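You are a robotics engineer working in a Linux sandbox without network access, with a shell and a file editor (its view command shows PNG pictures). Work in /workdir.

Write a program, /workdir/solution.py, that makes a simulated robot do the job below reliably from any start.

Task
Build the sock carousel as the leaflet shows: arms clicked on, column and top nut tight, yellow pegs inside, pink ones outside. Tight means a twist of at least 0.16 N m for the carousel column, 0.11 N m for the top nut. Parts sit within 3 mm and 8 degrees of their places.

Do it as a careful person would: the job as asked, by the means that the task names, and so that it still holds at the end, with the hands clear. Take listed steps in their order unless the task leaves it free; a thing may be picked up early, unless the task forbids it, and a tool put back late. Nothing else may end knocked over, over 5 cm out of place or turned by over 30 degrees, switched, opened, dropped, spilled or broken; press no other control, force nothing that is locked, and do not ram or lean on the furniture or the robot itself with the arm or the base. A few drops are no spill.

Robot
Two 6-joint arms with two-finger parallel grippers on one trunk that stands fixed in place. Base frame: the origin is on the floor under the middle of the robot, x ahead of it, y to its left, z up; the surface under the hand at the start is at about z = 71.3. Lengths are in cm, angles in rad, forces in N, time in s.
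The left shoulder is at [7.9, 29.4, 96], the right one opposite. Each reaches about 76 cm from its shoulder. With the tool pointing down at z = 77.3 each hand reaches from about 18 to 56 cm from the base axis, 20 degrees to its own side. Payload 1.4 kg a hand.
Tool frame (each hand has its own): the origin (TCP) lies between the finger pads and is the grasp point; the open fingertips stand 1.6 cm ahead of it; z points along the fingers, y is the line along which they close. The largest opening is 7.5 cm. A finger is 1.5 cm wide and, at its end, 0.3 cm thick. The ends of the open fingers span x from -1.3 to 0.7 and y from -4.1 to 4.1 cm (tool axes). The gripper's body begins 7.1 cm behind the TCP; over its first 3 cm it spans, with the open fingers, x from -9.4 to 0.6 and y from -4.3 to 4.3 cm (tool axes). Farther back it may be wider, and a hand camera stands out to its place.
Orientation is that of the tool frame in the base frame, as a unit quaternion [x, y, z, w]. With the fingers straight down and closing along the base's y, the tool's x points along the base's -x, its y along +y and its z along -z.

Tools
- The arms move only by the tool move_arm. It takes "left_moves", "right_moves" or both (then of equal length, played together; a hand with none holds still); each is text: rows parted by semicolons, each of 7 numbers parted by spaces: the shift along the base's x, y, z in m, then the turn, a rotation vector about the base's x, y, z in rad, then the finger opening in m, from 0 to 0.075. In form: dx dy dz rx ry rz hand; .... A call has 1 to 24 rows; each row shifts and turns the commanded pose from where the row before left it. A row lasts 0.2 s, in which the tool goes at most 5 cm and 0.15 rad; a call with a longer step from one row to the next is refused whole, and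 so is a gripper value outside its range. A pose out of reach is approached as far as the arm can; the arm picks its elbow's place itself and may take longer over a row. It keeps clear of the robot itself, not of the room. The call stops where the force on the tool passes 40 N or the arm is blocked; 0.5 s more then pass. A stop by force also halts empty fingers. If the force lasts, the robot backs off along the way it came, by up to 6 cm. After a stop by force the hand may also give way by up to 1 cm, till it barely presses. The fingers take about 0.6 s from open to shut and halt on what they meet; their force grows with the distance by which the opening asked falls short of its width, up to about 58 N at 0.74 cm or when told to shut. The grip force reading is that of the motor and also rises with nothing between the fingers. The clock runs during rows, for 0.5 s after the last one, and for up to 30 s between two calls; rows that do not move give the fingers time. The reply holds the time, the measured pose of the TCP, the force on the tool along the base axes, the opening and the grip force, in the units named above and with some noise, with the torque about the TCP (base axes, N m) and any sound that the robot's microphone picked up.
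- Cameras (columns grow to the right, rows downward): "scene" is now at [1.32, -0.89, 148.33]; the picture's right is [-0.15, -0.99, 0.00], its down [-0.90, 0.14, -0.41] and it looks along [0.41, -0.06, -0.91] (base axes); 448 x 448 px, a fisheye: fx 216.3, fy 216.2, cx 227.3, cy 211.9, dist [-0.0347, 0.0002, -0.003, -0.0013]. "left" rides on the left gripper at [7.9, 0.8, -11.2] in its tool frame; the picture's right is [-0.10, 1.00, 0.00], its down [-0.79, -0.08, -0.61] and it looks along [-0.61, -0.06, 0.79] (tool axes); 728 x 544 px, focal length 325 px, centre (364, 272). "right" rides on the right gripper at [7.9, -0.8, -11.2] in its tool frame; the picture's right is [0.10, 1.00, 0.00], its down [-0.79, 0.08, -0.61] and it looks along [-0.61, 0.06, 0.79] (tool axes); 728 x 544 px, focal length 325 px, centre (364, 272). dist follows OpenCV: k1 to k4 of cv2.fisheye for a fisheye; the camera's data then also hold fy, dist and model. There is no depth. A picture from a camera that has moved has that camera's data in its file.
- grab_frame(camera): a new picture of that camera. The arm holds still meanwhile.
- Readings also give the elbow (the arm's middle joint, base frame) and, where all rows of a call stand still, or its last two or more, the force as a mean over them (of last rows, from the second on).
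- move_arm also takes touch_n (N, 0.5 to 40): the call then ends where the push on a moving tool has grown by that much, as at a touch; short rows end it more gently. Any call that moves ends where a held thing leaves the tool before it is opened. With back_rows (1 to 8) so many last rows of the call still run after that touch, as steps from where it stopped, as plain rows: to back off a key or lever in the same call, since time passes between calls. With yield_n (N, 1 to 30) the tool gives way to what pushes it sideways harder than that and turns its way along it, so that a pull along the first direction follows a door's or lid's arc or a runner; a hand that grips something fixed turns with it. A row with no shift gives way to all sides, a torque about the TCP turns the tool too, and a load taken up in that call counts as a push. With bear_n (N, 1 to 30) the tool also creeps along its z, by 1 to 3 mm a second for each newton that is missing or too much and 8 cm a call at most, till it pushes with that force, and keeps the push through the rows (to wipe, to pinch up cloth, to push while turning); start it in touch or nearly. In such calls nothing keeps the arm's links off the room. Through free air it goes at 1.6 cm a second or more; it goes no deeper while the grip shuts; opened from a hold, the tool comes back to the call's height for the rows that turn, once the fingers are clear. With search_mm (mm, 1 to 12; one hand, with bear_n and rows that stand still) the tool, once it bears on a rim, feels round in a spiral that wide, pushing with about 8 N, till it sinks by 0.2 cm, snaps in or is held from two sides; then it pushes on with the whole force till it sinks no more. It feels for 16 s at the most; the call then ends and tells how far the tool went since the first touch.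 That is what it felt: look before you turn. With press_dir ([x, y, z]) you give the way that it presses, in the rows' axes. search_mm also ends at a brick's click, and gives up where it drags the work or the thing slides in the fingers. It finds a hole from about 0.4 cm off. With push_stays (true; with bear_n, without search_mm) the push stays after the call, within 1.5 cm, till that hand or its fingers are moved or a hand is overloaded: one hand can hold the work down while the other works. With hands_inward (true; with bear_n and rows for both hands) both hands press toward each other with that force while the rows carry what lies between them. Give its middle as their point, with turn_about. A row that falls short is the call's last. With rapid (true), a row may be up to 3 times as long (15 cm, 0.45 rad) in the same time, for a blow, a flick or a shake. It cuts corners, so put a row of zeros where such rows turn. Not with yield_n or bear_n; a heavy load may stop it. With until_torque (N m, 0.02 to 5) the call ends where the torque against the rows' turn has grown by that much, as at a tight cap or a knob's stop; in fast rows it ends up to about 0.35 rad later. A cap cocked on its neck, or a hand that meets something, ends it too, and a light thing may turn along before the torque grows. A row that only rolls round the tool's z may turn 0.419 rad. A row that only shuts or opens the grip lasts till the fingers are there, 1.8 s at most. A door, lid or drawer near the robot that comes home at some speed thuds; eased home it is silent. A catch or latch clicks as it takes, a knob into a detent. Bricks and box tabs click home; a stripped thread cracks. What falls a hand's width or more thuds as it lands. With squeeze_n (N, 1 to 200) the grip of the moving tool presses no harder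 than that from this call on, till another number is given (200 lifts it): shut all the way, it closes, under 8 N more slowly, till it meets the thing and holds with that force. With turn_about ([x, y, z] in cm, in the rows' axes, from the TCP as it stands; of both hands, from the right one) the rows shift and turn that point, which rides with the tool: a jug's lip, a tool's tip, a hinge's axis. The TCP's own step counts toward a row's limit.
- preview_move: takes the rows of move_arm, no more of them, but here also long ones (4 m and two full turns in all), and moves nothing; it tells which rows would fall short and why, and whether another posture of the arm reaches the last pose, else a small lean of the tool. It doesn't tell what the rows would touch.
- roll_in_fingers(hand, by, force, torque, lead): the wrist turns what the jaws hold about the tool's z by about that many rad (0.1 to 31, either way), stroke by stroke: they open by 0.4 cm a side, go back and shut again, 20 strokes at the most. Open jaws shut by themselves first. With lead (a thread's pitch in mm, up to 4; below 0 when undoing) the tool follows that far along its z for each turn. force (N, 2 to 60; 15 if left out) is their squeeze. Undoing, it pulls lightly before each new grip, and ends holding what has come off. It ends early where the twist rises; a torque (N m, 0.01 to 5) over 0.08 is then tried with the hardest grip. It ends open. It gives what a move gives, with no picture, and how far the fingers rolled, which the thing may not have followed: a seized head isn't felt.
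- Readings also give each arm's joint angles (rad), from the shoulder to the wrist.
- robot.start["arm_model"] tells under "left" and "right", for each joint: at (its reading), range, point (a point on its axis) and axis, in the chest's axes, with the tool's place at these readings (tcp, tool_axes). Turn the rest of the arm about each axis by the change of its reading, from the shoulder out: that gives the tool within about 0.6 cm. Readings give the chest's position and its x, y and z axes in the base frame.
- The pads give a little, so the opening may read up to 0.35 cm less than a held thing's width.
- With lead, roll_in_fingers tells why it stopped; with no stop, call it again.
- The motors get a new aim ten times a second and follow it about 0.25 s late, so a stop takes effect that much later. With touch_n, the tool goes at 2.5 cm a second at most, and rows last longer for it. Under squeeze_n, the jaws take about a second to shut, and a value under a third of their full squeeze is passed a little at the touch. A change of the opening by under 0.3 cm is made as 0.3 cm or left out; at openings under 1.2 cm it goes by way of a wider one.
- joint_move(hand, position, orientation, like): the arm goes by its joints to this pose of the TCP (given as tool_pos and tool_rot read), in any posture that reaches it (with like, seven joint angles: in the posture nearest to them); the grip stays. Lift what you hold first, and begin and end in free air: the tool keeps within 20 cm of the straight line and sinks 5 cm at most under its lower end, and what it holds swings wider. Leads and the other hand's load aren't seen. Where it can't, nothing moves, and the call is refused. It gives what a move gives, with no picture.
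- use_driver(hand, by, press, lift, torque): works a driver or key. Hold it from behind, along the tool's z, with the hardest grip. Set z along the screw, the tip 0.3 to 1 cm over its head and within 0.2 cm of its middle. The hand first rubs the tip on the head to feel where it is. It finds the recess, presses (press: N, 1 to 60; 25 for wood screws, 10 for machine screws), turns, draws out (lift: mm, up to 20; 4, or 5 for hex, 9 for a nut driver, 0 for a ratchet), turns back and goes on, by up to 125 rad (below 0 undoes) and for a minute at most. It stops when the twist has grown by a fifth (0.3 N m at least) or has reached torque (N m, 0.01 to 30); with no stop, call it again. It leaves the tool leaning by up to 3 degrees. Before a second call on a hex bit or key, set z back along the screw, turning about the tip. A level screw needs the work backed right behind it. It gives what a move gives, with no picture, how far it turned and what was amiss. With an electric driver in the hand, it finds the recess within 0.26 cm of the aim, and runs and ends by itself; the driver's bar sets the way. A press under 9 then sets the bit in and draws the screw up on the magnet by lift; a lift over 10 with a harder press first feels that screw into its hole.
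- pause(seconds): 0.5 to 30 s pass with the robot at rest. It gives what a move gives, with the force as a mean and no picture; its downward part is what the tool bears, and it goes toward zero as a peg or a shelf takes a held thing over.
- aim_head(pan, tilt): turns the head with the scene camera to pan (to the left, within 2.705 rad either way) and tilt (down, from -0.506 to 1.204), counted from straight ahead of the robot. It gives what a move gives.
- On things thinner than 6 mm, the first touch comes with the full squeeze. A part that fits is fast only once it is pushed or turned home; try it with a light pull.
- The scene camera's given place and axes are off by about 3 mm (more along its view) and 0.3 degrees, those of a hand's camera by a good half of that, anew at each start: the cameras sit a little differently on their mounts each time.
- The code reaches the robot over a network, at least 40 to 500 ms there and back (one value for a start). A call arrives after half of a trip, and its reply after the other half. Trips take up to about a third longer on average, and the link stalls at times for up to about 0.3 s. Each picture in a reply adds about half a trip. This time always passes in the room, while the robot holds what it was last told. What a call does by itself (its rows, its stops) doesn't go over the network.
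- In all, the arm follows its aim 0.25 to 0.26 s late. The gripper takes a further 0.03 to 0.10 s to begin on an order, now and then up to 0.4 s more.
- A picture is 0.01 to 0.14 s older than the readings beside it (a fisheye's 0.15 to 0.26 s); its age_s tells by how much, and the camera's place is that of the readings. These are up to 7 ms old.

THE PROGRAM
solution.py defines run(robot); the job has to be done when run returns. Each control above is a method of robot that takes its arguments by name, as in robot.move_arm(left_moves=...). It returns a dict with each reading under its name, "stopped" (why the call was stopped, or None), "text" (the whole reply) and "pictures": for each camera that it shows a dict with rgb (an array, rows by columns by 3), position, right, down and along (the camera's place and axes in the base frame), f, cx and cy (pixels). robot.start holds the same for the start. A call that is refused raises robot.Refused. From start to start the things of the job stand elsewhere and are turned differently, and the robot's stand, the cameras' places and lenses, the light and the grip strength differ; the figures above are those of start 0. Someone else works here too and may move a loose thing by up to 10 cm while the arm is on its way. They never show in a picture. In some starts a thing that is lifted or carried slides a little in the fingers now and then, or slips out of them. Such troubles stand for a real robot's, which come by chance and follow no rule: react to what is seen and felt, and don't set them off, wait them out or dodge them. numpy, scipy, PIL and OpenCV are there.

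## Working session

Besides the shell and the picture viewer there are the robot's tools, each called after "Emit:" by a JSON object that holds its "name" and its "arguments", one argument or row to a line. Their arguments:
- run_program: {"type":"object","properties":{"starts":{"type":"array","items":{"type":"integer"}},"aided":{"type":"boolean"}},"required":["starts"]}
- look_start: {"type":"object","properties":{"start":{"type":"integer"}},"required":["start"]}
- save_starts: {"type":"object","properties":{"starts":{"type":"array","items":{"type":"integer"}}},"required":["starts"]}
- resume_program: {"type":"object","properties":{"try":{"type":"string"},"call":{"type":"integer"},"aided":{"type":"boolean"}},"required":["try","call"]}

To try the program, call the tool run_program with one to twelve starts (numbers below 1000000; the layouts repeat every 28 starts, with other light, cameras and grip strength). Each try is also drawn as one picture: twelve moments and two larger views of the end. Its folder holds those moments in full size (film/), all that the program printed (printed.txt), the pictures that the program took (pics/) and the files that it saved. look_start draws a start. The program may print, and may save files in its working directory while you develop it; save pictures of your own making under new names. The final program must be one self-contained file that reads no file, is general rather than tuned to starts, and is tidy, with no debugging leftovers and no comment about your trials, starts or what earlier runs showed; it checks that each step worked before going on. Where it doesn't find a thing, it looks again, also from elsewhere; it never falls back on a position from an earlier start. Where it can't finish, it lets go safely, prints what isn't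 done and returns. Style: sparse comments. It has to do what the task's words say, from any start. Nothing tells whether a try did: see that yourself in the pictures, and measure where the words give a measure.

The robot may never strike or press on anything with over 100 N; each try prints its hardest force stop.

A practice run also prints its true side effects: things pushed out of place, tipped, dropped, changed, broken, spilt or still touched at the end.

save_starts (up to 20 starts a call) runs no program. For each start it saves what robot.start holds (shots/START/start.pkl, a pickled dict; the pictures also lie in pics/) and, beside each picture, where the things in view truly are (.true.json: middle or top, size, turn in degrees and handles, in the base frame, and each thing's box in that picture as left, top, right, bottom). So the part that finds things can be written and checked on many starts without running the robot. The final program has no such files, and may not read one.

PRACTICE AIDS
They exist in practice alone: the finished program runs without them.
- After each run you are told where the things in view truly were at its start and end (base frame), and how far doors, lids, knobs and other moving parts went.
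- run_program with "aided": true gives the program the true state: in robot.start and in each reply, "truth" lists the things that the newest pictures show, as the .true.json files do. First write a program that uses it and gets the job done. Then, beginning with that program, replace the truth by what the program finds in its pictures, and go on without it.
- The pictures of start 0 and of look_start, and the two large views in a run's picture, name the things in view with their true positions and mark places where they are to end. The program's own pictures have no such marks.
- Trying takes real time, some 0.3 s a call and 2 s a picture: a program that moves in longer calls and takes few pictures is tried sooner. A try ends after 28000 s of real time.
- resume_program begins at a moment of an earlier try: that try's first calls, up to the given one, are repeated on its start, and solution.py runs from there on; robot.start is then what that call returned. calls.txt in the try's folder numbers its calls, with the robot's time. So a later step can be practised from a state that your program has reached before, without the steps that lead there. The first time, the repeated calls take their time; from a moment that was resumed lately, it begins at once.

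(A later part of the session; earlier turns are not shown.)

```bash
cd /workdir && cat dev/src/h_build.py | sed -n 420,904p
```

```text
            tip = hand.load.seat @ pose(fitting.lip)
            over = (hand.here @ tip - rim)[:3, 3]
            if over[2] < -0.1 and length(over[:2]) < 0.35:
                return rim
            if not hand.reaches(shifted(rim, np.outer([1, fitting.rest - fitting.entry], Z)) @ inverse(tip)).all():
                raise Trouble('the %s is held too much askew' % kind.name)
            aim = tip, rim, 0.45, fitting.weights
            miss = length(hand.miss(*aim)[0])
            trace('   miss', hand.miss(*aim)[0])
            if look and miss < 0.7 + 0.25 * look:
                break
            if miss > 4:
                hand.settle(shifted(rim, (1.1 if over[2] > 1.4 else 0.55) * Z) @ inverse(tip), 0.3, 2)
            if miss <= 4 or over[2] <= 1.4:
                hand.trim(*aim)
        if length(hand.miss(*aim)[0]) > 4:
            raise Trouble('the %s does not come in line' % kind.name)
        return rim

    def insert(self, hand, index):
        """Dips the load past the rim of its slot and takes it home; learns from each landing on the rim."""
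        load, fitting = hand.load, FITTINGS[hand.load.kind]
        sight = unit(hand.here[:3] @ (load.seat @ pose(fitting.lip) - hand.lens())[:, 3])
        hunch = Hunch(sight, self.carousel.slot(load.kind, index)[:3, :2] @ fitting.weights[:2, :2])
        is_peg = load.kind in PEGS.values()
        for dips in range(10):
            error = hunch.best()
            rim, tip = self.line_up(hand, index, error), load.seat @ pose(fitting.lip)
            hand.dip(tip, (hand.here @ tip - rim)[2, 3] + (1.1 if is_peg else 0.85))
            trace('dip', (rim - hand.here @ tip)[2, 3], hand.force, near(hand.robot, load.kind.name.split()[-1], rim[:3, 3], 5))
            slot, tip = self.aim_load(hand, index, 0.1, load.kind is COLUMN), load.seat @ pose(fitting.lip)
            seen = (hand.here @ tip - slot @ pose(fitting.lip))[:3, 3] - fitting.entry * Z
            trace('sunk', -seen[2], error, seen)
            sunk = min((error - seen)[2], (rim - hand.here @ tip)[2, 3])
            if sunk > (0.12 if is_peg else 0.3) and self.take_home(hand, index, shifted(slot, error), sunk > 0.3 or dips > 2):
                return
            hunch.landed(error, seen)
            hand.dip(tip, min((hand.here @ tip - rim)[2, 3], 0) - 0.7)
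        raise Trouble('the %s does not go in' % load.kind.name)

    def take_home(self, hand, index, slot, sure):
        """Brings a load that seems to have entered down to its seat; tells whether it went."""
        kind, fitting = hand.load.kind, FITTINGS[hand.load.kind]
        tool = shifted(slot, fitting.rest * Z) @ inverse(hand.load.seat)
        if kind in PEGS.values():
            return self.press(hand, tool, sure) < PEG_NECK - 1.5
        if kind is not ARM:
            return hand.land(tool) < max(fitting.entry - fitting.rest - 0.55, 0.3)
        left = (self.square(hand, index, slot) - hand.here @ hand.load.seat) @ [*fitting.lip, 1]
        if not self.click(hand, shifted(hand.here, left[2] * Z)):
            if self.tumbled:
                # an arm looks the same from both faces, but it clicks only the right way up
                self.upturned = hand.here[:3, 3]
                hand.failures.pop()
            raise Trouble('the arm does not click')
        self.carousel.skews[index] = skew_of(hand.here @ hand.load.seat, self.aim_load(hand, index, 0.1, False))
        trace('skew', self.carousel.skews * 57.3)
        return True

    def square(self, hand, index, slot):
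        """Turns an arm on its pin until it points straight out, since it stays as it clicks on."""
        tip = hand.load.seat @ pose(FITTINGS[ARM].lip)
        for count in range(7):
            turn = np.r_[0, 0, 0, gap(slot, hand.here @ tip)[3:5], -skew_of(hand.here @ hand.load.seat, slot)]
            trace('square', turn * 57.3, hand.force)
            if abs(turn[5]) < 0.025 + 0.004 * count:
                break
            hand.trim(tip, nudge(hand.here @ tip, turn), 0, SQUARE, tries=2)
            slot = self.aim_load(hand, index, 0.1, False)
        return slot

    @staticmethod
    def click(hand, tool):
        """Presses harder and harder until the snap is heard."""
        joints = np.tile(hand.joints_for(tool), (2, 1))
        for push in (6, 12, 17, 22, 27, 32):
            if 'snap' in hand.heard or not hand.follow(joints, push):
                break
            trace('push', push, hand.force, hand.heard)
        hand.relax()
        return 'snap' in hand.heard

    def press(self, hand, tool, sure=True):
        """Pushes a peg down through its tight hole, little harder than it needs and slanting toward the foot."""
        way, push = 0.02 * (self.carousel.frame - tool)[:3, 3] * (X + Y) - Z, 6
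        for _ in range(16):
            before = (hand.here - tool)[2, 3]
            hand.slide(shifted(tool, max(before - 1, -1) * Z), 0.5, push=push, way=way)
            after = (hand.here - tool)[2, 3]
            trace('press', push, after, hand.force, near(hand.robot, 'peg', tool[:3, 3], 2), tr(hand.robot, 'column'))
            if before - after < 0.25:
                if after < 0.05 * (push - 6) or push > (16 if sure or after < PEG_NECK - 1.5 else 8):
                    break
                push += 3
        hand.relax()
        return after

    def mount(self, move):
        hand, kind, index = move.hand, move.part.kind, move.index
        self.travel(hand, hand.joints_for(shifted(move.target, FITTINGS[kind].hover * Z) @ inverse(hand.load.seat)))
        hand.heard = ''
        hand.failures.append(hand.joints_for(move.target @ move.grip.frames[0]))
        self.insert(hand, index)
        hand.failures.pop()
        trace('seated', hand.force, near(hand.robot, kind.name.split()[-1], move.target[:3, 3], 3))
        self.let_go(hand, 4.5 * Z)
        self.carousel.add(kind, index)
        self.check(hand, PI / 4 if kind is HUB else 0.4)

    def check(self, hand=None, turn=0.4):
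        """Makes sure that the unchecked parts sit home, looking again from elsewhere where a picture leaves doubt."""
        carousel = self.carousel
        heights = {entry: [] for entry in carousel.unchecked}
        for left in reversed(range(6 + len(heights) // 2)):
            hand = hand or self.face_carousel(carousel.unchecked)
            picture = hand.look()
            foot = carousel.locate(picture, turn)
            debug(hand, picture)
            hand = None
            for kind, index in list(carousel.unchecked):
                limit = 0.2 + (FITTINGS[kind].rest + 0.3) * (kind in THREADS and kind not in self.tight)
                height, seen = carousel.inspect(picture, foot, kind, index), heights[kind, index]
                seen += [height] * (not np.isnan(height))
                if height < limit:
                    carousel.unchecked.remove((kind, index))
                elif len(seen) > 1 and min(seen[-2:]) == np.inf:
                    carousel.unchecked.remove((kind, index))
                    carousel.remove(kind, index)
                    self.tight.discard(kind)
                    raise Trouble('the %s has not stayed in its place' % kind.name)
                elif len(seen) > (left > 2) and max(seen[-2:]) < np.inf:
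                    self.push_home(kind, index, seen[-1])
                    seen.clear()
                    break
            if not carousel.unchecked:
                break
        trace('unseen', len(carousel.unchecked))
        self.unseen, carousel.unchecked = [kind.name for kind, _ in carousel.unchecked], []

    def face_carousel(self, entries):
        """Takes a hand to where its camera sees these parts from the side."""
        spots = np.array([point(self.carousel.slot(kind, index), kind.shape.middle + Z) for kind, index in entries])
        marks, options = np.vstack([spots, carry(self.carousel.frame, np.outer([FOOT_TOP, HUB_SEAT], Z))]), []
        for hand in self.hands:
            joints, shows = self.viewpoints(hand, marks, np.ones(len(marks)), 400)
            sights = spots.mean(0) - hand.camera(joints, 0.0, hand.errors)[:, :3, 3]
            scores = shows.sum(1) - 0.1 * length(sights) - 2 * np.abs(unit(sights)[:, 2] + 0.65)
            options += [(score, hand, stop) for score, stop in zip(scores, joints)]
        _, hand, joints = max(options, key=lambda option: option[0] + 0.7 * self.random.random())
        self.travel(hand, joints)
        return hand

    def push_home(self, kind, index, height):
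        """Deals with a part that stands proud."""
        if kind in THREADS:
            self.tight.discard(kind)
        elif kind in PEGS.values():
            self.reseat(kind, index, height)
        else:
            self.poke(kind, index, height)

    def reseat(self, kind, index, height):
        """Takes a peg by its head, which sets it straight, and presses it home."""
        carousel, grips = self.carousel, PEG_GRIPS[PEG_GRIPS.widths < 1.5].leaning(0, 40)
        for may_spin in (True, True, False):
            carousel.filled.remove((kind, index))
            move = min(self.endings(kind, [index], grips, may_spin), key=lambda end: end.cost, default=None)
            carousel.filled.append((kind, index))
            if not move:
                raise Trouble('no hand can press the %s home' % kind.name)
            if not move.spin:
                break
            self.turn_hub(move.spin)
        hand, grip, opening = move.hand, move.grip.frames[0], move.grip.widths[0] + 1.7
        self.travel(hand, hand.joints_for(shifted(move.target, (height + 2.5) * Z) @ grip), opening)
        tool = kind.like(self.aim_at(hand, kind, index, 0.2), move.target) @ grip
        hand.settle(shifted(tool, (height + 1.7) * Z), 0.2, 3)
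        hand.settle(shifted(tool, height * Z), 0.15, 2)
        hand.stay(1, 0, squeeze_n=200)
        self.press(hand, shifted(hand.here, -(height + 0.25) * Z))
        hand.stay(2, opening)
        hand.lift(4.5)

    def poke(self, kind, index, height):
        """Presses the hub or an arm with the shut fingertips."""
        top = pose((1.0, 0, HUB_TOP) if kind is HUB else (PIN_HOLE + 1.2, 0, ARM_TOP))
        spots = shifted(self.carousel.slot(kind, index) @ top, (height + 1.2) * Z) @ about(Z, yaws(24, 2 * PI))
        heights, options = self.heights(), []
        for hand in self.hands:
            costs, frames = self.access(hand, spots, TOUCHES, heights, False)
            options += zip(costs + 4 * TOUCHES.costs, [hand] * len(costs), frames @ TOUCHES.frames)
        cost, hand, tool = min(options, key=lambda option: option[0])
        if not np.isfinite(cost):
            raise Trouble('no hand can press the %s home' % kind.name)
        self.travel(hand, hand.joints_for(shifted(tool, 3 * Z)), 0.0)
        tool = shifted(tool, (self.aim_at(hand, kind, index, 0.2) @ top - spots[0])[:3, 3])
        hand.settle(shifted(tool, (height + 0.8) * Z), 0.15, 3)
        hand.heard = ''
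        (self.click if kind is ARM else self.press)(hand, tool)
        hand.lift(4)

    def screw(self, kind):
        """Turns the part down stroke by stroke, and tightens it once it stops."""
        carousel, thread, opening = self.carousel, THREADS[kind], GRIPS[kind].widths[0] + 2.7
        hand = min(self.hands, key=lambda other: length(other.shoulder[:3, 3] - carousel.frame[:3, 3]))
        knob = FITTINGS[kind].slots[0] @ pose(thread.knob * Z)
        facing = heading(carousel.frame[:3, 3] - hand.shoulder[:3, 3])

        def come_over():
            self.travel(hand, hand.joints_for(tool_pose(point(carousel.frame @ knob, 5 * Z), facing, 0, -SWEEP)), opening)
            picture = hand.look()
            tool = tool_pose((carousel.locate(picture, PI / 4) @ knob)[:3, 3], facing)
            debug(hand, picture)
            hand.settle(shifted(tool, 2.5 * Z) @ about(Z, -SWEEP), 0.2, 2)
            return tool
        tool = come_over()
        for _ in range(thread.strokes + 10):
            if self.stroke(hand, shifted(tool, (0.15 + 0.1 * self.doubt + carousel.proud) * Z), opening, kind):
                carousel.update(max(0, carousel.proud - FITTINGS[kind].rest / thread.strokes))
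                continue
            hand.lift(4)
            tool = come_over()
            if self.tighten(hand, tool, opening, thread.twist):
                self.tight.add(kind)
                carousel.update()
                hand.lift(5)
                return
        raise Trouble('the %s does not get tight' % kind.name)

    def stroke(self, hand, tool, opening, kind):
        """Half a turn with a light grip; tells whether the part ran freely. At full stretch the pads swivel a little on it."""
        def turning(rolls):
            joints = hand.joints_for(tool @ about(Z, rolls)[:, None] @ pose(0.8 * Z) @ about(Y, -0.015 * np.arange(12)) @ pose(-0.8 * Z))
            return joints[np.arange(len(rolls)), np.minimum(hand.leeway(joints * [1, 1, 1, 1, 1, 0]), 0.1).argmax(1)]
        hand.slide(tool @ about(Z, -SWEEP))
        if (hand.here - tool)[2, 3] < -0.2:
            hand.settle(tool @ about(Z, -SWEEP), 0.2, 1)
        hand.stay(1, 0, squeeze_n=22)
        if abs(hand.width - GRIPS[kind].widths[0]) > 0.6:
            hand.stay(1, opening)
            self.carousel.unchecked = [(kind, 0)]
            raise Trouble('there is nothing to turn')
        rolls = np.linspace(-SWEEP, SWEEP, 15)[1:]
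        free = hand.follow(turning(rolls), 2, rapid=True, until_torque=0.11) and hand.torque[2] < 0.2
        trace('stroke', free, hand.joints[5], hand.torque, hand.force, hand.width, (hand.here - tool)[:3, 3], (hand.reply['stopped'] or '')[:70],
              tr(hand.robot, kind.name.split()[-1])[-1:])
        hand.stay(1, opening)
        if free:
            hand.follow(turning(rolls[::-1] - 0.25), rapid=True)
        return free

    @staticmethod
    def tighten(hand, tool, opening, twist):
        """Winds the wrist up little by little with a firm grip, leaning on the part; tells whether it bore the twist."""
        start = tool @ about(Z, -SWEEP)
        hand.slide(start)
        hand.settle(start, 0.2, 2)
        hand.stay(1, 0, squeeze_n=200)
        start, tight = hand.here, False
        for roll in np.arange(0, 0.5, 0.015):
            hand.follow(hand.joints_for(start @ about(Z, [roll, roll])), 8)
            trace('tighten', roll, hand.joints[5], hand.torque, hand.force, tr(hand.robot, 'column', 'nut', 'foot'), hand.heard)
            tight = hand.torque[2] > twist
            if tight or roll > 0.15 and hand.torque[2] < 0.17:
                break
        hand.follow(np.tile(hand.joints, (2, 1)) - 0.01 * np.eye(6)[5])
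        hand.stay(2, opening)
        return tight

    def add(self, kind):
        if not self.search(kind, 1, 12):
            raise Trouble('the %s is not to be seen' % kind.name)
        move = (not self.carousel.count(ARM) and self.rescue()) or self.choose(kind)
        for again in (True, True, False):
            if move.spin:
                trace('spin', move.spin)
                self.turn_hub(move.spin)
                move = self.choose(kind, again)
        self.carry_out(move)

    def carry_out(self, move):
        trace('move', move.part.kind.name, move.cost, move.hand.name, move.grip.leans, move.grip.costs, move.grip.widths, move.index, move.part.middle)
        if not move.grip.widths[0]:
            return self.drag(move)
        self.pick(move)
        if move.index is None:
            self.set_down(move.hand, move.hand.load.move.target)
        else:
            self.mount(move)

    def put_back(self, hand):
        """Sets the load down where that is easiest, be it where it came from."""
        load, heights, options = hand.load, self.heights(), []
        stages = list(self.stages(load.kind, load.move.source, heights))
        for frame in [load.move.source] * (not load.move.part.perched) + list(self.random.permutation(stages)[:80]):
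            cost, target = self.access(hand, variants(load.kind, frame), load.move.grip, heights, False)
            if np.isfinite(cost[0]) and heights.clearance(carry(frame, cloud(load.kind.shape, 0.8)) + 0.2 * Z) >= 0.3:
                options.append((2 * cost[0] + 0.2 * self.remoteness(frame[:3, 3]) - 2 * frame[2, 2], target[0]))
        if not options:
            raise Trouble('no room to put the %s down' % load.kind.name)
        self.set_down(hand, min(options, key=lambda option: option[0])[1])

    def recover(self):
        """Empties the hands, lifts them clear and takes stock."""
        for hand in self.hands:
            kind, low = hand.load and hand.load.kind, self.heights().clearance(carry(hand.here, hand.points())) < 2
            self.tumbled |= kind is ARM
            if kind and not hand.holds():
                hand.stay(2, max(hand.width, hand.load.width) + 1.2)
                hand.load = None
            if low:
                hand.lift(4, 0.8)
            if hand.load:
                self.put_back(hand)
            elif kind or low:
                self.scan(hand)
            if kind:
                self.search(kind, self.loose(kind), 5)
        if self.carousel and self.carousel.lost:
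            self.park(self.hands)
            self.carousel.frame = snap(self.overview(), FOOT, self.carousel.frame, 13)
            self.carousel.lost = False

    def attempt(self, step, *arguments):
        """Tries a step until it goes through."""
        for count in range(14):
            self.doubt = min(count, 6)
            try:
                if count:
                    self.recover()
                return step(*arguments)
            except (Trouble, ValueError, self.robot.Refused) as trouble:
                print('Trying again:', trouble)
                trace('TROUBLE', trouble, traceback.format_exc() if isinstance(trouble, ValueError) else '')
        raise Trouble('too many setbacks')

    def look_round(self):
        self.take_in(self.overview(), 0.3)
        for hand in self.hands:
            self.survey(hand, 8)
        for kind in KINDS[:-1]:
            self.search(kind, kind.count, 4)
        if not self.map.sure(FOOT):
            raise Trouble('the foot is not to be seen')
        foot = self.map.sure(FOOT)[0]
        self.map.parts.remove(foot)
        self.carousel = Carousel(foot.middle)

    def next_step(self):
        """Does the next thing that the leaflet asks for; tells whether all is built and checked."""
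        if not self.carousel:
            return self.look_round()
        if self.carousel.unchecked:
            return self.check()
        for kind in FITTINGS:
            if self.loose(kind):
                return self.add(kind)
            if kind in THREADS and kind not in self.tight:
                return self.screw(kind)
        self.carousel.unchecked = [entry for entry in self.carousel.filled if entry[0] in (NUT, *PEGS.values())]
        self.check()
        return len(self.tight) == len(THREADS)

    def build(self):
        for _ in range(70):
            if self.attempt(self.next_step):
                return self.park(self.hands)
            checkpoint(self)
        raise Trouble('it takes too many steps')

    def give_up(self):
        """Puts down what is held, draws the hands back and tells what is left to do."""
        for step in (self.recover, lambda: self.park(self.hands)):
            with suppress(Trouble, ValueError, self.robot.Refused):
                step()
        left = ['%s (%d)' % (kind.name, self.loose(kind)) for kind in FITTINGS if self.loose(kind)]
        left += ['tightening the ' + kind.name for kind in THREADS if kind not in self.tight]
        return ', '.join(left) or 'the last check'

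    def endings(self, kind, free, grips, may_spin):
        """For each hand and grip, the best way to hold a part at one of the free slots, be it with the hub spun."""
        carousel, best = self.carousel, {}
        spun = carousel.spun
        for angle in wrap(yaws(12, 2 * PI)) if may_spin and kind in ON_HUB and carousel.count(ARM) else [0.0]:
            carousel.spun = about(Z, angle + heading(spun[:3, 0]))
            heights = self.heights()
            goals = np.array([variants(kind, shifted(carousel.slot(kind, index), FITTINGS[kind].rest * Z)) for index in free])
            for hand in self.hands:
                costs, targets = self.access(hand, goals.reshape(-1, 4, 4), grips, heights, False, max(4, FITTINGS[kind].hover + 0.4))
                costs += grips.costs + (SPIN + 0.2 * abs(angle)) * bool(angle) + self.doubt * self.random.random(len(costs))
                for k in np.flatnonzero(np.isfinite(costs)):
                    index = free[length(goals[:, 0, :3, 3] - targets[k][:3, 3]).argmin()]
                    if (hand, k) not in best or costs[k] < best[hand, k].cost:
                        best[hand, k] = Move(costs[k], None, hand, grips[[k]], None, targets[k], index, angle)
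        carousel.spun = spun
        return list(best.values())

    def topplings(self, part):
        """For each hand and grip, the best way to hold an arm on the table so that it falls over."""
        heights, ends = self.heights(part), []
        flat = lying_at(ARM, UPRIGHT, heading(part.frame[:3, 0]), part.middle)
        poses, grips = (TIPPED, EDGE_GRIPS) if ARM.on_edge(part.frame) else (LEANING, END_GRIPS)
        frames = (np.array([flat, *self.stages(ARM, flat, heights)])[:, None] @ poses).reshape(-1, 4, 4)
        for hand, height in product(self.hands, (0, 1.2)):
            costs, targets = self.access(hand, shifted(frames, height * Z), grips, heights, False)
            ends += [Move(costs[k] + 6 * height, None, hand, grips[[k]], None, targets[k]) for k in np.flatnonzero(np.isfinite(costs))]
        return ends

    def choose(self, kind, may_spin=True):
        """The next move toward fitting a part of this kind: straight, else by a new grip, else by clearing room."""
        parts = self.map.sure(kind)[:self.loose(kind)]
        if kind is ARM and self.upturned is not None:
            parts = [min(parts, key=lambda part: length(part.middle - self.upturned))]
            ends = self.topplings(parts[0])
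        elif all(kind.on_edge(part.frame) for part in parts):
            parts, ends = parts[:1], self.topplings(parts[0])
        else:
            free = [index for index in range(kind.count) if (kind, index) not in self.carousel.filled]
            ends = self.endings(kind, free, GRIPS[kind], may_spin)
        if not ends:
            raise Trouble('no hand can put the %s in its place' % kind.name)
        parts = {part: self.heights(part) for part in parts}
        moves = [move for part, heights in parts.items() for move in self.direct(part, ends, heights)]
        if cheapest(moves) > DETOUR + 2.5 + self.doubt:
            for part, heights in parts.items():
                def onward(frame):
                    moved = replace(part, frame=frame)
                    costs = [cheapest(self.direct(moved, ends, heights)), FAR + self.remoteness(moved.middle)]
                    if kind in PEGS.values() and not moved.upright:
                        costs += [12 + self.pick_costs(hand, moved, RAISING, heights)[0].min() for hand in self.hands]
                    return min(costs)
                moves += self.detours(part, onward)
                if cheapest(moves) > 9:
                    moves += self.shifts(part, onward)
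        for part in parts:
            if cheapest(moves) >= FAR:
                moves += self.clearings(part)
        if not moves:
            for part in parts:
                part.looks = 0
            raise Trouble('no hand can take hold of the %s' % kind.name)
        return min(moves, key=lambda move: move.cost)

    def rescue(self):
        """A move for a part that the finished carousel would shut in, if there is one."""
        for part in self.map.parts:
            if part.kind in (NUT, *ON_HUB) and length(part.middle - self.carousel.frame[:3, 3]) < 24:
                outlook = self.outlook(part)
                moves = self.detours(part, outlook) if outlook(part.frame) > 4 else []
                if cheapest(moves) < FAR:
                    return min(moves, key=lambda move: move.cost)
        return None

    def turn_hub(self, angle):
        """Leads an arm round between the open fingers, by as much of angle as a hand can."""
        carousel, heights, options = self.carousel, self.heights(), []
        surroundings = Heights(self.ground)
        turns = carousel.frame @ about(Z, np.linspace(0, angle, 13)) @ inverse(carousel.frame)
        for hand, (kind, index) in product(self.hands, carousel.filled):
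            if kind is ARM:
                frame = carousel.slot(ARM, index)
                for cost, grip in zip(self.access(hand, frame[None], STRADDLES, heights, False)[0] + STRADDLES.costs, STRADDLES.frames):
                    joints = hand.joints_for(shifted(turns[:, None] @ frame @ grip, np.outer([0, 4], Z)))
                    steps = np.cumprod(surroundings.arm_clearance(hand, joints, hand_points(3.5)).min(1) >= 1).sum()
                    options.append((cost - 0.5 * steps, steps, hand, index, grip))
        cost, steps, hand, index, grip = min(options, key=lambda option: option[0])
        if not np.isfinite(cost) or steps < 3:
            raise Trouble('no hand can turn the hub')
        self.travel(hand, hand.joints_for(shifted(carousel.slot(ARM, index) @ grip, 4 * Z)), 3.5)
        tool = self.aim_at(hand, ARM, index, 0.2) @ grip
        hand.settle(shifted(tool, 2.5 * Z), 0.3, 2)
        hand.slide(tool)
        angle *= (steps - 1) / 12
        arc = carousel.frame @ about(Z, np.linspace(0, angle, int(abs(angle) / 0.1) + 2)) @ inverse(carousel.frame) @ tool
        joints = hand.joints_for(arc)
        hand.follow(joints[np.cumprod(hand.leeway(joints) > -0.02) > 0])
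        carousel.spun = about(Z, angle) @ carousel.spun
        hand.lift(4)
        self.aim_at(hand, ARM, index, 0.4)

    def aim_at(self, hand, kind, index, turn):
        picture = hand.look()
        slot = self.carousel.sight(picture, kind, index, turn)
        debug(hand, picture)
        return slot
```

```bash
cd /workdir && cat dev/src/g_job.py
```

```text
# ---------------------------------------------------------------- the job

def tool_pose(at, facing, tilt=0.0, roll=0.0):
    """Fingers down, leaning their tips by tilt toward the heading facing, and rolled about themselves."""
    return pose(at) @ about(Z, facing) @ about(Y, PI - tilt) @ about(Z, roll)


PARKED = np.array([-1.2, -0.15, 1.8, 1.49, 0, 0])


class Workplace:
    def __init__(self, robot):
        self.robot, self.random = robot, np.random.default_rng(1)
        self.hands = [Hand(robot, name) for name in ('left', 'right')]
        self.carousel, self.tight, self.doubt = None, set(), 0
        self.tumbled, self.upturned, self.unseen = False, None, []
        for hand in self.hands:
            hand.anchor()
            hand.swing(np.r_[hand.aim[0], PARKED[1:]], self.parking(hand))
        robot.aim_head(pan=-0.15, tilt=0.95)
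        self.room = Room(self.overview())
        self.ground = Heights.ground(self.room, self.hands)
        self.map = Map(self.room, self.hands)

    def overview(self):
        plan = plan_view(self.robot.grab_frame(camera='scene')['pictures']['scene'])
        plan.view = View(None, None, None, plan.camera)
        return plan

    def loose(self, kind):
        return kind.count - (self.carousel.count(kind) if self.carousel else 0)

    @staticmethod
    def parking(hand):
        return PARKED * [hand.side, 1, 1, 1, 1, 1]

    def heights(self, *without):
        bodies = [(BERTH if part.kind in PEGS.values() and part.upright and part.frame[2, 3] < TABLE + 0.3 else part.kind.shape,
                   part.frame) for part in self.map.parts if part not in without]
        return Heights(self.ground, bodies + (self.carousel.bodies() if self.carousel else []))

    @staticmethod
    def route(hand, goal, points, heights, margin):
        """Stops on a free way to goal: straight if it can be, else over higher or drawn-in postures."""
        def clear(a, b):
            path = hand.paced(a, b, 1.5)
            need = np.full(len(path), margin)
            need[:4], need[-4:] = min(margin, ends.get(id(a), margin)), min(margin, ends.get(id(b), margin))
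            return (heights.arm_clearance(hand, path, points) >= np.maximum(need, MARGINS[0])).all()

        def above(joints):
            lifted = [hand.joints_for(shifted(hand.tool(joints), rise * Z)) for rise in (4, 9, 15)]
            raised = [joints - [0, bend, 0, 0, 0, 0] for bend in (0.15, 0.35)]
            drawn = [np.r_[joints[0], lift, 1.55, 1.3, 0, joints[5]] for lift in (0.1, -0.3)]
            return [joints] + [stop for stop in lifted + raised + drawn if hand.leeway(stop) > 0.02 and clear(joints, stop)]
        start = hand.joints.copy()
        ends = {id(joints): float(heights.arm_clearance(hand, joints[None], points)[0]) for joints in (start, goal)}
        if clear(start, goal):
            return [goal]
        pairs = [(a, b) for b in above(goal) for a in above(start)]
        for a, b in sorted(pairs, key=lambda ab: length(ab[0] - start) + length(ab[0] - ab[1]) + length(ab[1] - goal)):
            if clear(a, b):
                return [stop for stop in (a, b) if stop is not start and stop is not goal] + [goal]
        return None

    @staticmethod
    def draw_clear(hand, points, heights):
        """Takes an arm that has no room, or a load from under the carousel's arms, out into the open."""
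        steps = np.arange(1, 13)[:, None]
        ways = np.vstack([outward(yaws(16, 2 * PI)), 0 * Z])[:, None] * steps + np.minimum(steps, 2) * Z
        joints = hand.joints_for(shifted(hand.here, ways))
        costs = 1 + heights.crowding(arm_points(hand.links(np.nan_to_num(joints)), points))
        costs = np.where(hand.leeway(joints) > -0.02, costs, np.inf).cumsum(1)
        costs[heights.arm_clearance(hand, joints, points) < 0.6] = np.inf
        way, step = np.unravel_index(costs.argmin(), costs.shape)
        if np.isfinite(costs[way, step]):
            hand.follow(joints[way, :step + 1])

    def park(self, hands):
        for hand in hands:
            if np.abs(hand.aim - self.parking(hand)).max() > 0.15:
                self.go(hand, self.parking(hand))
            hand.anchored = False

    def travel(self, hand, goal, opening=None):
        self.park([other for other in self.hands if other is not hand])
        self.go(hand, goal, opening)

    def go(self, hand, goal, opening=None):
        if not hand.anchored:
            hand.anchor()
        hand.leads, heights, points = hand.usual_leads, self.heights(), hand.points()
        if opening is not None:
            points = hand_points(min(opening, WIDE))
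            swept = np.vstack([hand_points(width) for width in np.linspace(hand.width, min(opening, WIDE), 6)])
            for _ in range(3):
                if heights.clearance(carry(hand.here, swept)) < 0.6:
                    hand.lift(2.5)
        if not heights.arm_clearance(hand, hand.joints[None], points)[0]:
            self.draw_clear(hand, points, heights)
        if hand.leeway(goal) < -0.02:
            raise Trouble('the %s arm does not reach so far' % hand.name)
        stops = next(filter(None, (self.route(hand, goal, points, heights, margin) for margin in (2.0, 1.0, 0.6))), None)
        if not stops:
            raise NoWay('no free way for the %s arm' % hand.name)
        if not hand.swing(*stops, opening=opening):
            raise Trouble('the %s arm was stopped: %s' % (hand.name, hand.reply['stopped']))

    def take_in(self, picture, slack):
        scene = picture.covered(self.carousel.pieces() if self.carousel else [], 0.2)
        blocks = detect(scene, self.room, slack, [BLOCK])
        known = [block for block in blocks if block.score > 0.7] or self.map.sure(BLOCK) * (slack < 1)
        behind = scene.covered([(BLOCK.shape, block.frame) for block in known], 0)
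        kinds = [kind for kind in KINDS[:-1] if self.loose(kind)]
        strays = [kind for kind in kinds if slack < 1
                  and sum(part.merit > 0.75 and not part.perched for part in self.map.of(kind)) < self.loose(kind)]
        self.map.absorb(scene, detect(behind, self.room, slack, kinds, strays, self.tumbled) + blocks, slack)
        self.map.adjust()
        self.map.prune(self.loose)
        return scene

    def scan(self, hand):
        known = sum(view.arm is hand and len(view.notes) > 1 for view in self.map.views)
        return self.take_in(hand.look(), 1.0 if known < 2 else 0.6 if known < 5 else 0.25)

    def look_from(self, hand, joints):
        try:
            self.travel(hand, joints)
        except NoWay:
            return
        self.scan(hand)

    def viewpoints(self, hand, spots, weights, size):
        """Free postures that look toward these spots, and which of the spots each one shows."""
        rng = self.random
        aims = rng.choice(spots, size, p=weights / weights.sum()) + rng.normal(size=(size, 3)) * [4, 4, 0]
        tools = (tool_pose(aims, heading(aims - hand.shoulder[:3, 3]), rng.uniform(-0.15, 0.95, size))
                 @ about(X, rng.normal(0, 0.25, size)) @ about(Z, rng.uniform(-1.7, 1.7, size))
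                 @ pose(np.outer(rng.uniform(11, 20, size), -Z)))
        joints = hand.joints_for(tools)
        joints = joints[(hand.leeway(joints) > 0.06) & (tools[:, 2, 3] > TABLE + 10)]
        joints = joints[self.heights().arm_clearance(hand, joints + [0, 0.06, 0, 0, 0, 0], hand_points(WIDE)) >= 2]
        local = carry(inverse(hand.camera(joints, 0.0, hand.errors)), spots)
        across, down = (local[..., k] / np.maximum(local[..., 2], 0.1) for k in (0, 1))
        return joints, (np.abs(across) < 0.9) & (down > -0.7) & (down < -0.05) & (local[..., 2] < 33)

    def survey(self, hand, count):
        """Looks at the table from varied postures, chosen to show many parts and to tell the arm's errors apart."""
        looks = np.array([part.looks for part in self.map.parts], float)
        joints, shows = self.viewpoints(hand, np.array([part.middle for part in self.map.parts]), 1 + 0 * looks, 1500)
        trials = hand.errors + np.vstack([np.zeros(len(ERROR_SPREAD)), np.diag(ERROR_SPREAD) * 1e-3])
        cameras = hand.camera(joints[:, None], 0.0, trials)
        slopes = gap(cameras[:, 1:], cameras[:, :1]) * 1e3 * [1, 1, 1, 25, 25, 25] / 0.15
        slopes *= (np.minimum(shows.sum(1), 4)[:, None, None] / 4) ** 2
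        known, chosen = np.eye(len(ERROR_SPREAD)), []
        for _ in range(count):
            gain = np.linalg.slogdet(np.eye(6) + np.swapaxes(slopes, 1, 2) @ np.linalg.inv(known) @ slopes)[1]
            best = np.argmax(gain + shows @ (1.5 / (1 + looks) ** 2))
            known, looks = known + slopes[best] @ slopes[best].T, looks + shows[best]
            chosen.append(best)
        for step in range(count):
            best = min(chosen, key=lambda k: -shows[k].sum() if step < 2 else length(joints[k] - hand.aim))
            chosen.remove(best)
            self.look_from(hand, joints[best])

    def search(self, kind, count, looks):
        """Looks round the table until so many parts of this kind are known, first where the head sees their colour."""
        if len(self.map.sure(kind)) >= count:
            return True
        self.park(self.hands)
        plan = self.take_in(self.overview(), 0.3)
        plan = plan.covered([(part.kind.shape, part.frame) for part in self.map.parts if part.looks and part.merit > 0.5], 0.7)
        spots = box_points((10, -85, TABLE + 1), (85, 45, TABLE + 1), 2.5)
        spots = spots[self.room.holds(spots, 0.5)]
        colour = cv2.blur(np.float32(plan.masks[kind.colour] & plan.free & ~plan.draw(LEAFLET, self.room.leaflet)), (17, 17))
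        weights = 0.004 + colour[plan.index(spots)]
        for hand in self.hands:
            weights += 0.03 * np.exp(-(length((spots - hand.last_held)[:, :2]) / 12) ** 2)
        for part in self.map.of(kind):
            weights += 0.3 * (part not in self.map.sure(kind)) * np.exp(-(length((spots - part.middle)[:, :2]) / 3) ** 2)
        for _ in range(looks):
            options = [(hand, *view) for hand in self.hands for view in zip(*self.viewpoints(hand, spots, weights, 300))]
            hand, joints, shows = max(options, key=lambda option: option[2] @ weights)
            self.look_from(hand, joints)
            weights[shows] *= 0.35
            trace('search', kind.name, len(self.map.sure(kind)), count)
            if len(self.map.sure(kind)) >= count:
                return True
        return False

    @staticmethod
    def access(hand, frames, grips, heights, picking, rise=4.0):
        """For each grip, the cost of the best of these part poses (inf if none can be served), and that pose."""
        tools = (frames[:, None] @ grips.frames).reshape(-1, 4, 4)
        ways = -6 * tools[:, :3, 2] if picking else np.tile(rise * Z, (len(tools), 1))
        joints = hand.joints_for(shifted(tools[:, None], ways[:, None] * np.array([[0], [0.25], [0.6], [1]])))
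        leeway = hand.leeway(joints).min(1).reshape(len(frames), -1)
        joints = joints.reshape(*leeway.shape, 4, 6)
        guess = 0.04 / np.maximum(leeway, 1e-3) + 0.1 * (joints[..., 0, 4:] ** 2).sum(-1) + 0.1 / (joints[..., 2].min(-1) - 0.3) ** 2
        for failure in hand.failures:
            guess += 6 * np.exp(-(length(joints[..., 0, :] - failure) / 0.3) ** 2)
        guess[leeway < 0.015] = np.inf
        if picking or not grips.widths.any():
            guess += 2.5 * (heights.clearance(carry(tools, SIGHT_LINES)) == 0).reshape(guess.shape)
        costs = np.full(len(grips.widths), np.inf)
        chosen = np.zeros(len(costs), int)
        for k, opening in enumerate(grips.openings(1.8 if picking else 1.1)):
            points = hand_points(opening, pad_points(grips.widths[k]))
            order = np.argsort(guess[:, k])[:np.isfinite(guess[:, k]).sum()]
            order = order[heights.clearance(carry(tools.reshape(*leeway.shape, 4, 4)[order, k], points)) > 0]
            for batch in np.array_split(order, len(order) // 6 + 1):
                if len(batch) and guess[batch[0], k] + 0.15 < costs[k]:
                    room = heights.arm_clearance(hand, joints[batch, k], points).min(1)
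                    total = np.where(room > 0, guess[batch, k] + 0.3 / (room + 0.05), np.inf)
                    if total.min() < costs[k]:
                        costs[k], chosen[k] = total.min(), batch[total.argmin()]
        return costs, frames[chosen]

    def free_spots(self, heights, radius):
        """Places on the table with room round them, those in easy reach of both arms first."""
        room = cv2.distanceTransform(np.uint8(heights.top <= TABLE), cv2.DIST_L2, 5)[::5, ::5] * heights.STEP
        spots = np.c_[np.argwhere(room > -1) * 5 * heights.STEP + heights.CORNER, np.full(room.size, TABLE)]
        reach = np.array([length((spots - hand.shoulder[:3, 3])[:, :2]) for hand in self.hands])
        score = np.minimum(room.ravel(), radius + 4) - 0.2 * np.abs(reach.min(0) - 36) - 0.1 * reach.max(0)
        score -= 0.5 * np.maximum(0, 28 - spots[:, 0])
        score[(room.ravel() < radius + 0.5) | (reach.min(0) > 56) | ~self.room.holds(spots, radius + 1.5)] = -np.inf
        chosen = []
        while np.isfinite(score.max()) and len(chosen) < 14:
            chosen.append(spots[score.argmax()])
            score[length(spots - chosen[-1]) < 5] = -np.inf
        return chosen

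    def stages(self, kind, source, heights):
        """Poses in which a part from source can be set down on the way: standing, or lying as it does."""
        here = point(source, kind.shape.middle)
        rests = [rest for rest, _, _ in kind.rests if rest[2, 2] > 0.9 or abs(rest[2, :3] @ source[2, :3]) > 0.7]
        spots = self.free_spots(heights, 2.5) + [here] * bool(self.room.holds(here, 3))
        shape = cloud(kind.shape, 0.8)
        for spot in spots:
            for rest in rests:
                upright = rest[2, 2] > 0.9
                for yaw in yaws(1 if upright and kind in (COLUMN, HUB, NUT) else 12, 2 * PI)[:6 if upright and kind.fold == 2 else 12]:
                    frame = lying_at(kind, rest, yaw, spot)
                    points = carry(frame, shape)
                    if heights.clearance(points + 0.2 * Z) >= 1 and self.room.holds(points, 1.5).all():
                        yield frame

    def pick_costs(self, hand, part, grips, heights):
        """Like access; a peg or a lying column may also be gripped askew, since the pads turn it true."""
        sources, levels = variants(part.kind, part.frame), np.round(point(grips.frames, 0.9 * Z)[:, 2]) * (not part.upright)
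        costs, chosen = self.access(hand, sources, grips, heights, True)
        fees = (1.3, 3.5, 7, 9)[:4 if grips is PEG_CARRIES else 2]
        fees = fees if part.kind in PEGS.values() else (5, 7) * (part.kind is COLUMN and not part.upright)
        for (turn, fee), level in product(zip((0.3, 0.5, 0.65, 0.8), fees), set(levels[grips.widths < 5])):
            if (costs + grips.costs).min() > fee + 1:
                rows, pivot = np.flatnonzero((levels == level) & (grips.widths < 5)), point(part.frame, level * Z)
                frames = np.vstack([pose(pivot, side * turn * Z) @ pose(-pivot) @ sources for side in (-1, 1)])
                askew, turned = self.access(hand, frames, grips[rows], heights, True)
                better = askew + fee < costs[rows]
                costs[rows[better]], chosen[rows[better]] = askew[better] + fee, turned[better]
        return costs, chosen

    def direct(self, part, ends, heights):
        """The moves that take a part straight to one of the ends, which are moves without a source."""
        for hand in self.hands:
            own = [end for end in ends if end.hand is hand]
            if own:
                grips = sum((end.grip for end in own[1:]), own[0].grip)
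                for end, cost, source in zip(own, *self.pick_costs(hand, part, grips, heights)):
                    if np.isfinite(cost):
                        yield replace(end, cost=end.cost + cost, part=part, source=source)

    def holds_on(self, part, heights):
        """For each hand, the best grips that it can take on a part where it lies, with their costs and sources."""
        grips = (PEG_CARRIES if part.kind in PEGS.values() and part.upright
                 else EDGE_GRIPS if part.kind.on_edge(part.frame) else CARRIES[part.kind])
        for hand in self.hands:
            costs, sources = self.pick_costs(hand, part, grips, heights)
            order = np.argsort(costs + grips.costs)[:min(10, np.isfinite(costs).sum())]
            if len(order):
                yield hand, grips[order], (costs + grips.costs)[order], sources[order]

    def detours(self, part, onward):
        """Moves that set a part down elsewhere; onward gives the cost of going on from a pose."""
        kind, heights = part.kind, self.heights(part)
        holds = list(self.holds_on(part, heights))
        stages = list(self.stages(kind, part.frame, heights)) if holds else []
        moves, fee = [], DETOUR - 0.3 + 3 * (kind in PEGS.values())
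        for index in self.random.permutation(len(stages))[:150]:
            options = []
            for hand, grips, costs, sources in holds:
                down, targets = self.access(hand, variants(kind, stages[index]), grips, heights, False)
                k = np.argmin(costs + 2 * down)
                options.append(Move(fee + costs[k] + 2 * down[k], part, hand, grips[[k]], sources[k], targets[k]))
            move = min(options, key=lambda option: option.cost)
            if np.isfinite(move.cost):
                moves.append(replace(move, cost=move.cost + onward(move.target)))
            if sum(move.cost < FAR for move in moves) >= 10:
                break
        return moves

    def remoteness(self, place):
        return abs(min(length((place - hand.shoulder[:3, 3])[:2]) for hand in self.hands) - 42)

    def drags(self, part, heights):
        """Moves that slide a part over the table with the shut fingertips; a peg is laid down by that."""
        if part.kind not in HANDLES or part.perched:
            return
        body, points = carry(part.frame, cloud(part.kind.shape, 0.8)) + 0.2 * Z, hand_points(0)
        ways = outward(yaws(18, 2 * PI))[:, None] * np.arange(1, 13)[:, None]
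        swept = body + ways[:, :, None]
        free = (heights.clearance(swept) >= np.minimum(0.1 * np.arange(1, 13), 0.6)) & self.room.holds(swept, 0).all(-1)
        for hand, handle in product(self.hands, HANDLES[part.kind]):
            grips, spots = handle.grips, carry(part.frame, handle.spots)
            for spot in spots[(spots[:, 2] > part.middle[2] + 0.2 * (not part.upright)) & (handle.upright == part.upright)]:
                behind = ways[:, 0] @ unit((part.middle - spot) * (X + Y))
                rows = np.flatnonzero(free[:, 2] & (behind > (0.85 if handle.hooks else -2)))
                if not len(rows) or length((spot - hand.shoulder[:3, 3])[:2]) > 79:
                    continue
                costs, sources = self.access(hand, pose(spot) @ about(Z, yaws(24, 2 * PI)), grips, heights, False)
                for k in np.argsort(costs + grips.costs)[:min(2, np.isfinite(costs).sum())]:
                    joints = hand.joints_for(shifted(sources[k] @ grips.frames[k], ways[rows] - 0.4 * handle.hooks * Z))
                    room = np.minimum.accumulate(heights.arm_clearance(hand, joints, points) * free[rows], 1)
                    for row, step in np.argwhere(room > 0):
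                        if step + 1 in handle.spans:
                            cost = handle.cost + costs[k] + grips.costs[k] + 0.3 / (room[row, step] + 0.05)
                            cost += (1 - handle.share) * (3 - behind[rows[row]] + self.random.random())
                            target = shifted(sources[k], ways[rows[row], step])
                            yield Move(cost, part, hand, grips[[k]], sources[k], target, handle=handle)

    def shifts(self, part, onward):
        """The most promising drags, with the cost of going on."""
        best = {}
        for move in sorted(self.drags(part, self.heights(part)), key=lambda option: -option.cost):
            best[tuple(np.round(move.way, 1))] = move
        moves = sorted(best.values(), key=lambda move: move.cost + 0.3 * self.remoteness(part.middle + move.way))
        moves = [replace(move, cost=move.cost + onward(shifted(part.frame, move.way))) for move in moves[:24]]
        return [move for move in moves if move.cost < FAR or self.remoteness(part.middle + move.way) < max(self.remoteness(part.middle), 18)]

    def outlook(self, part):
        """A function that tells how hard the part is to grip in a pose, once all is gone but the finished carousel."""
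        heights = Heights(self.ground, [(ENVELOPE, self.carousel.frame)] + [(BLOCK.shape, block.frame) for block in self.map.of(BLOCK)])
        return lambda frame: min((costs[0] for _, _, costs, _ in self.holds_on(replace(part, frame=frame), heights)), default=FAR)

    def clearings(self, part):
        """Moves that take a neighbour out of the way of a part that no hand can get at."""
        def is_free(*gone):
            heights = self.heights(part, *gone)
            return any(self.holds_on(part, heights)) or any(
                self.remoteness(part.middle + move.way) < self.remoteness(part.middle) - 2 for move in self.drags(part, heights))
        blockers = [other for other in self.map.parts if other is not part and other.kind in GRIPS
                    and length(other.middle - part.middle) < 24]
        if not is_free(*blockers):
            return []
        for other in sorted(blockers, key=lambda other: -length(other.middle - part.middle)):
            if is_free(*(rest for rest in blockers if rest is not other)):
                blockers.remove(other)
        moves = []
        for other in blockers:
            outlook = self.outlook(other)
            moves += self.detours(other, lambda frame: outlook(frame) + max(0, 22 - length(frame[:3, 3] - part.middle)))
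        return moves


DETOUR, SPIN, FAR = 2.0, 1.2, 30.0
BERTH = Shape().solid(*rounded_box((1.4, 1.1, 1.0), 0.6, PEG_TOP - 0.65))
ENVELOPE = Shape().solid(ring(11.3, 0), ring(11.3, 15))
```

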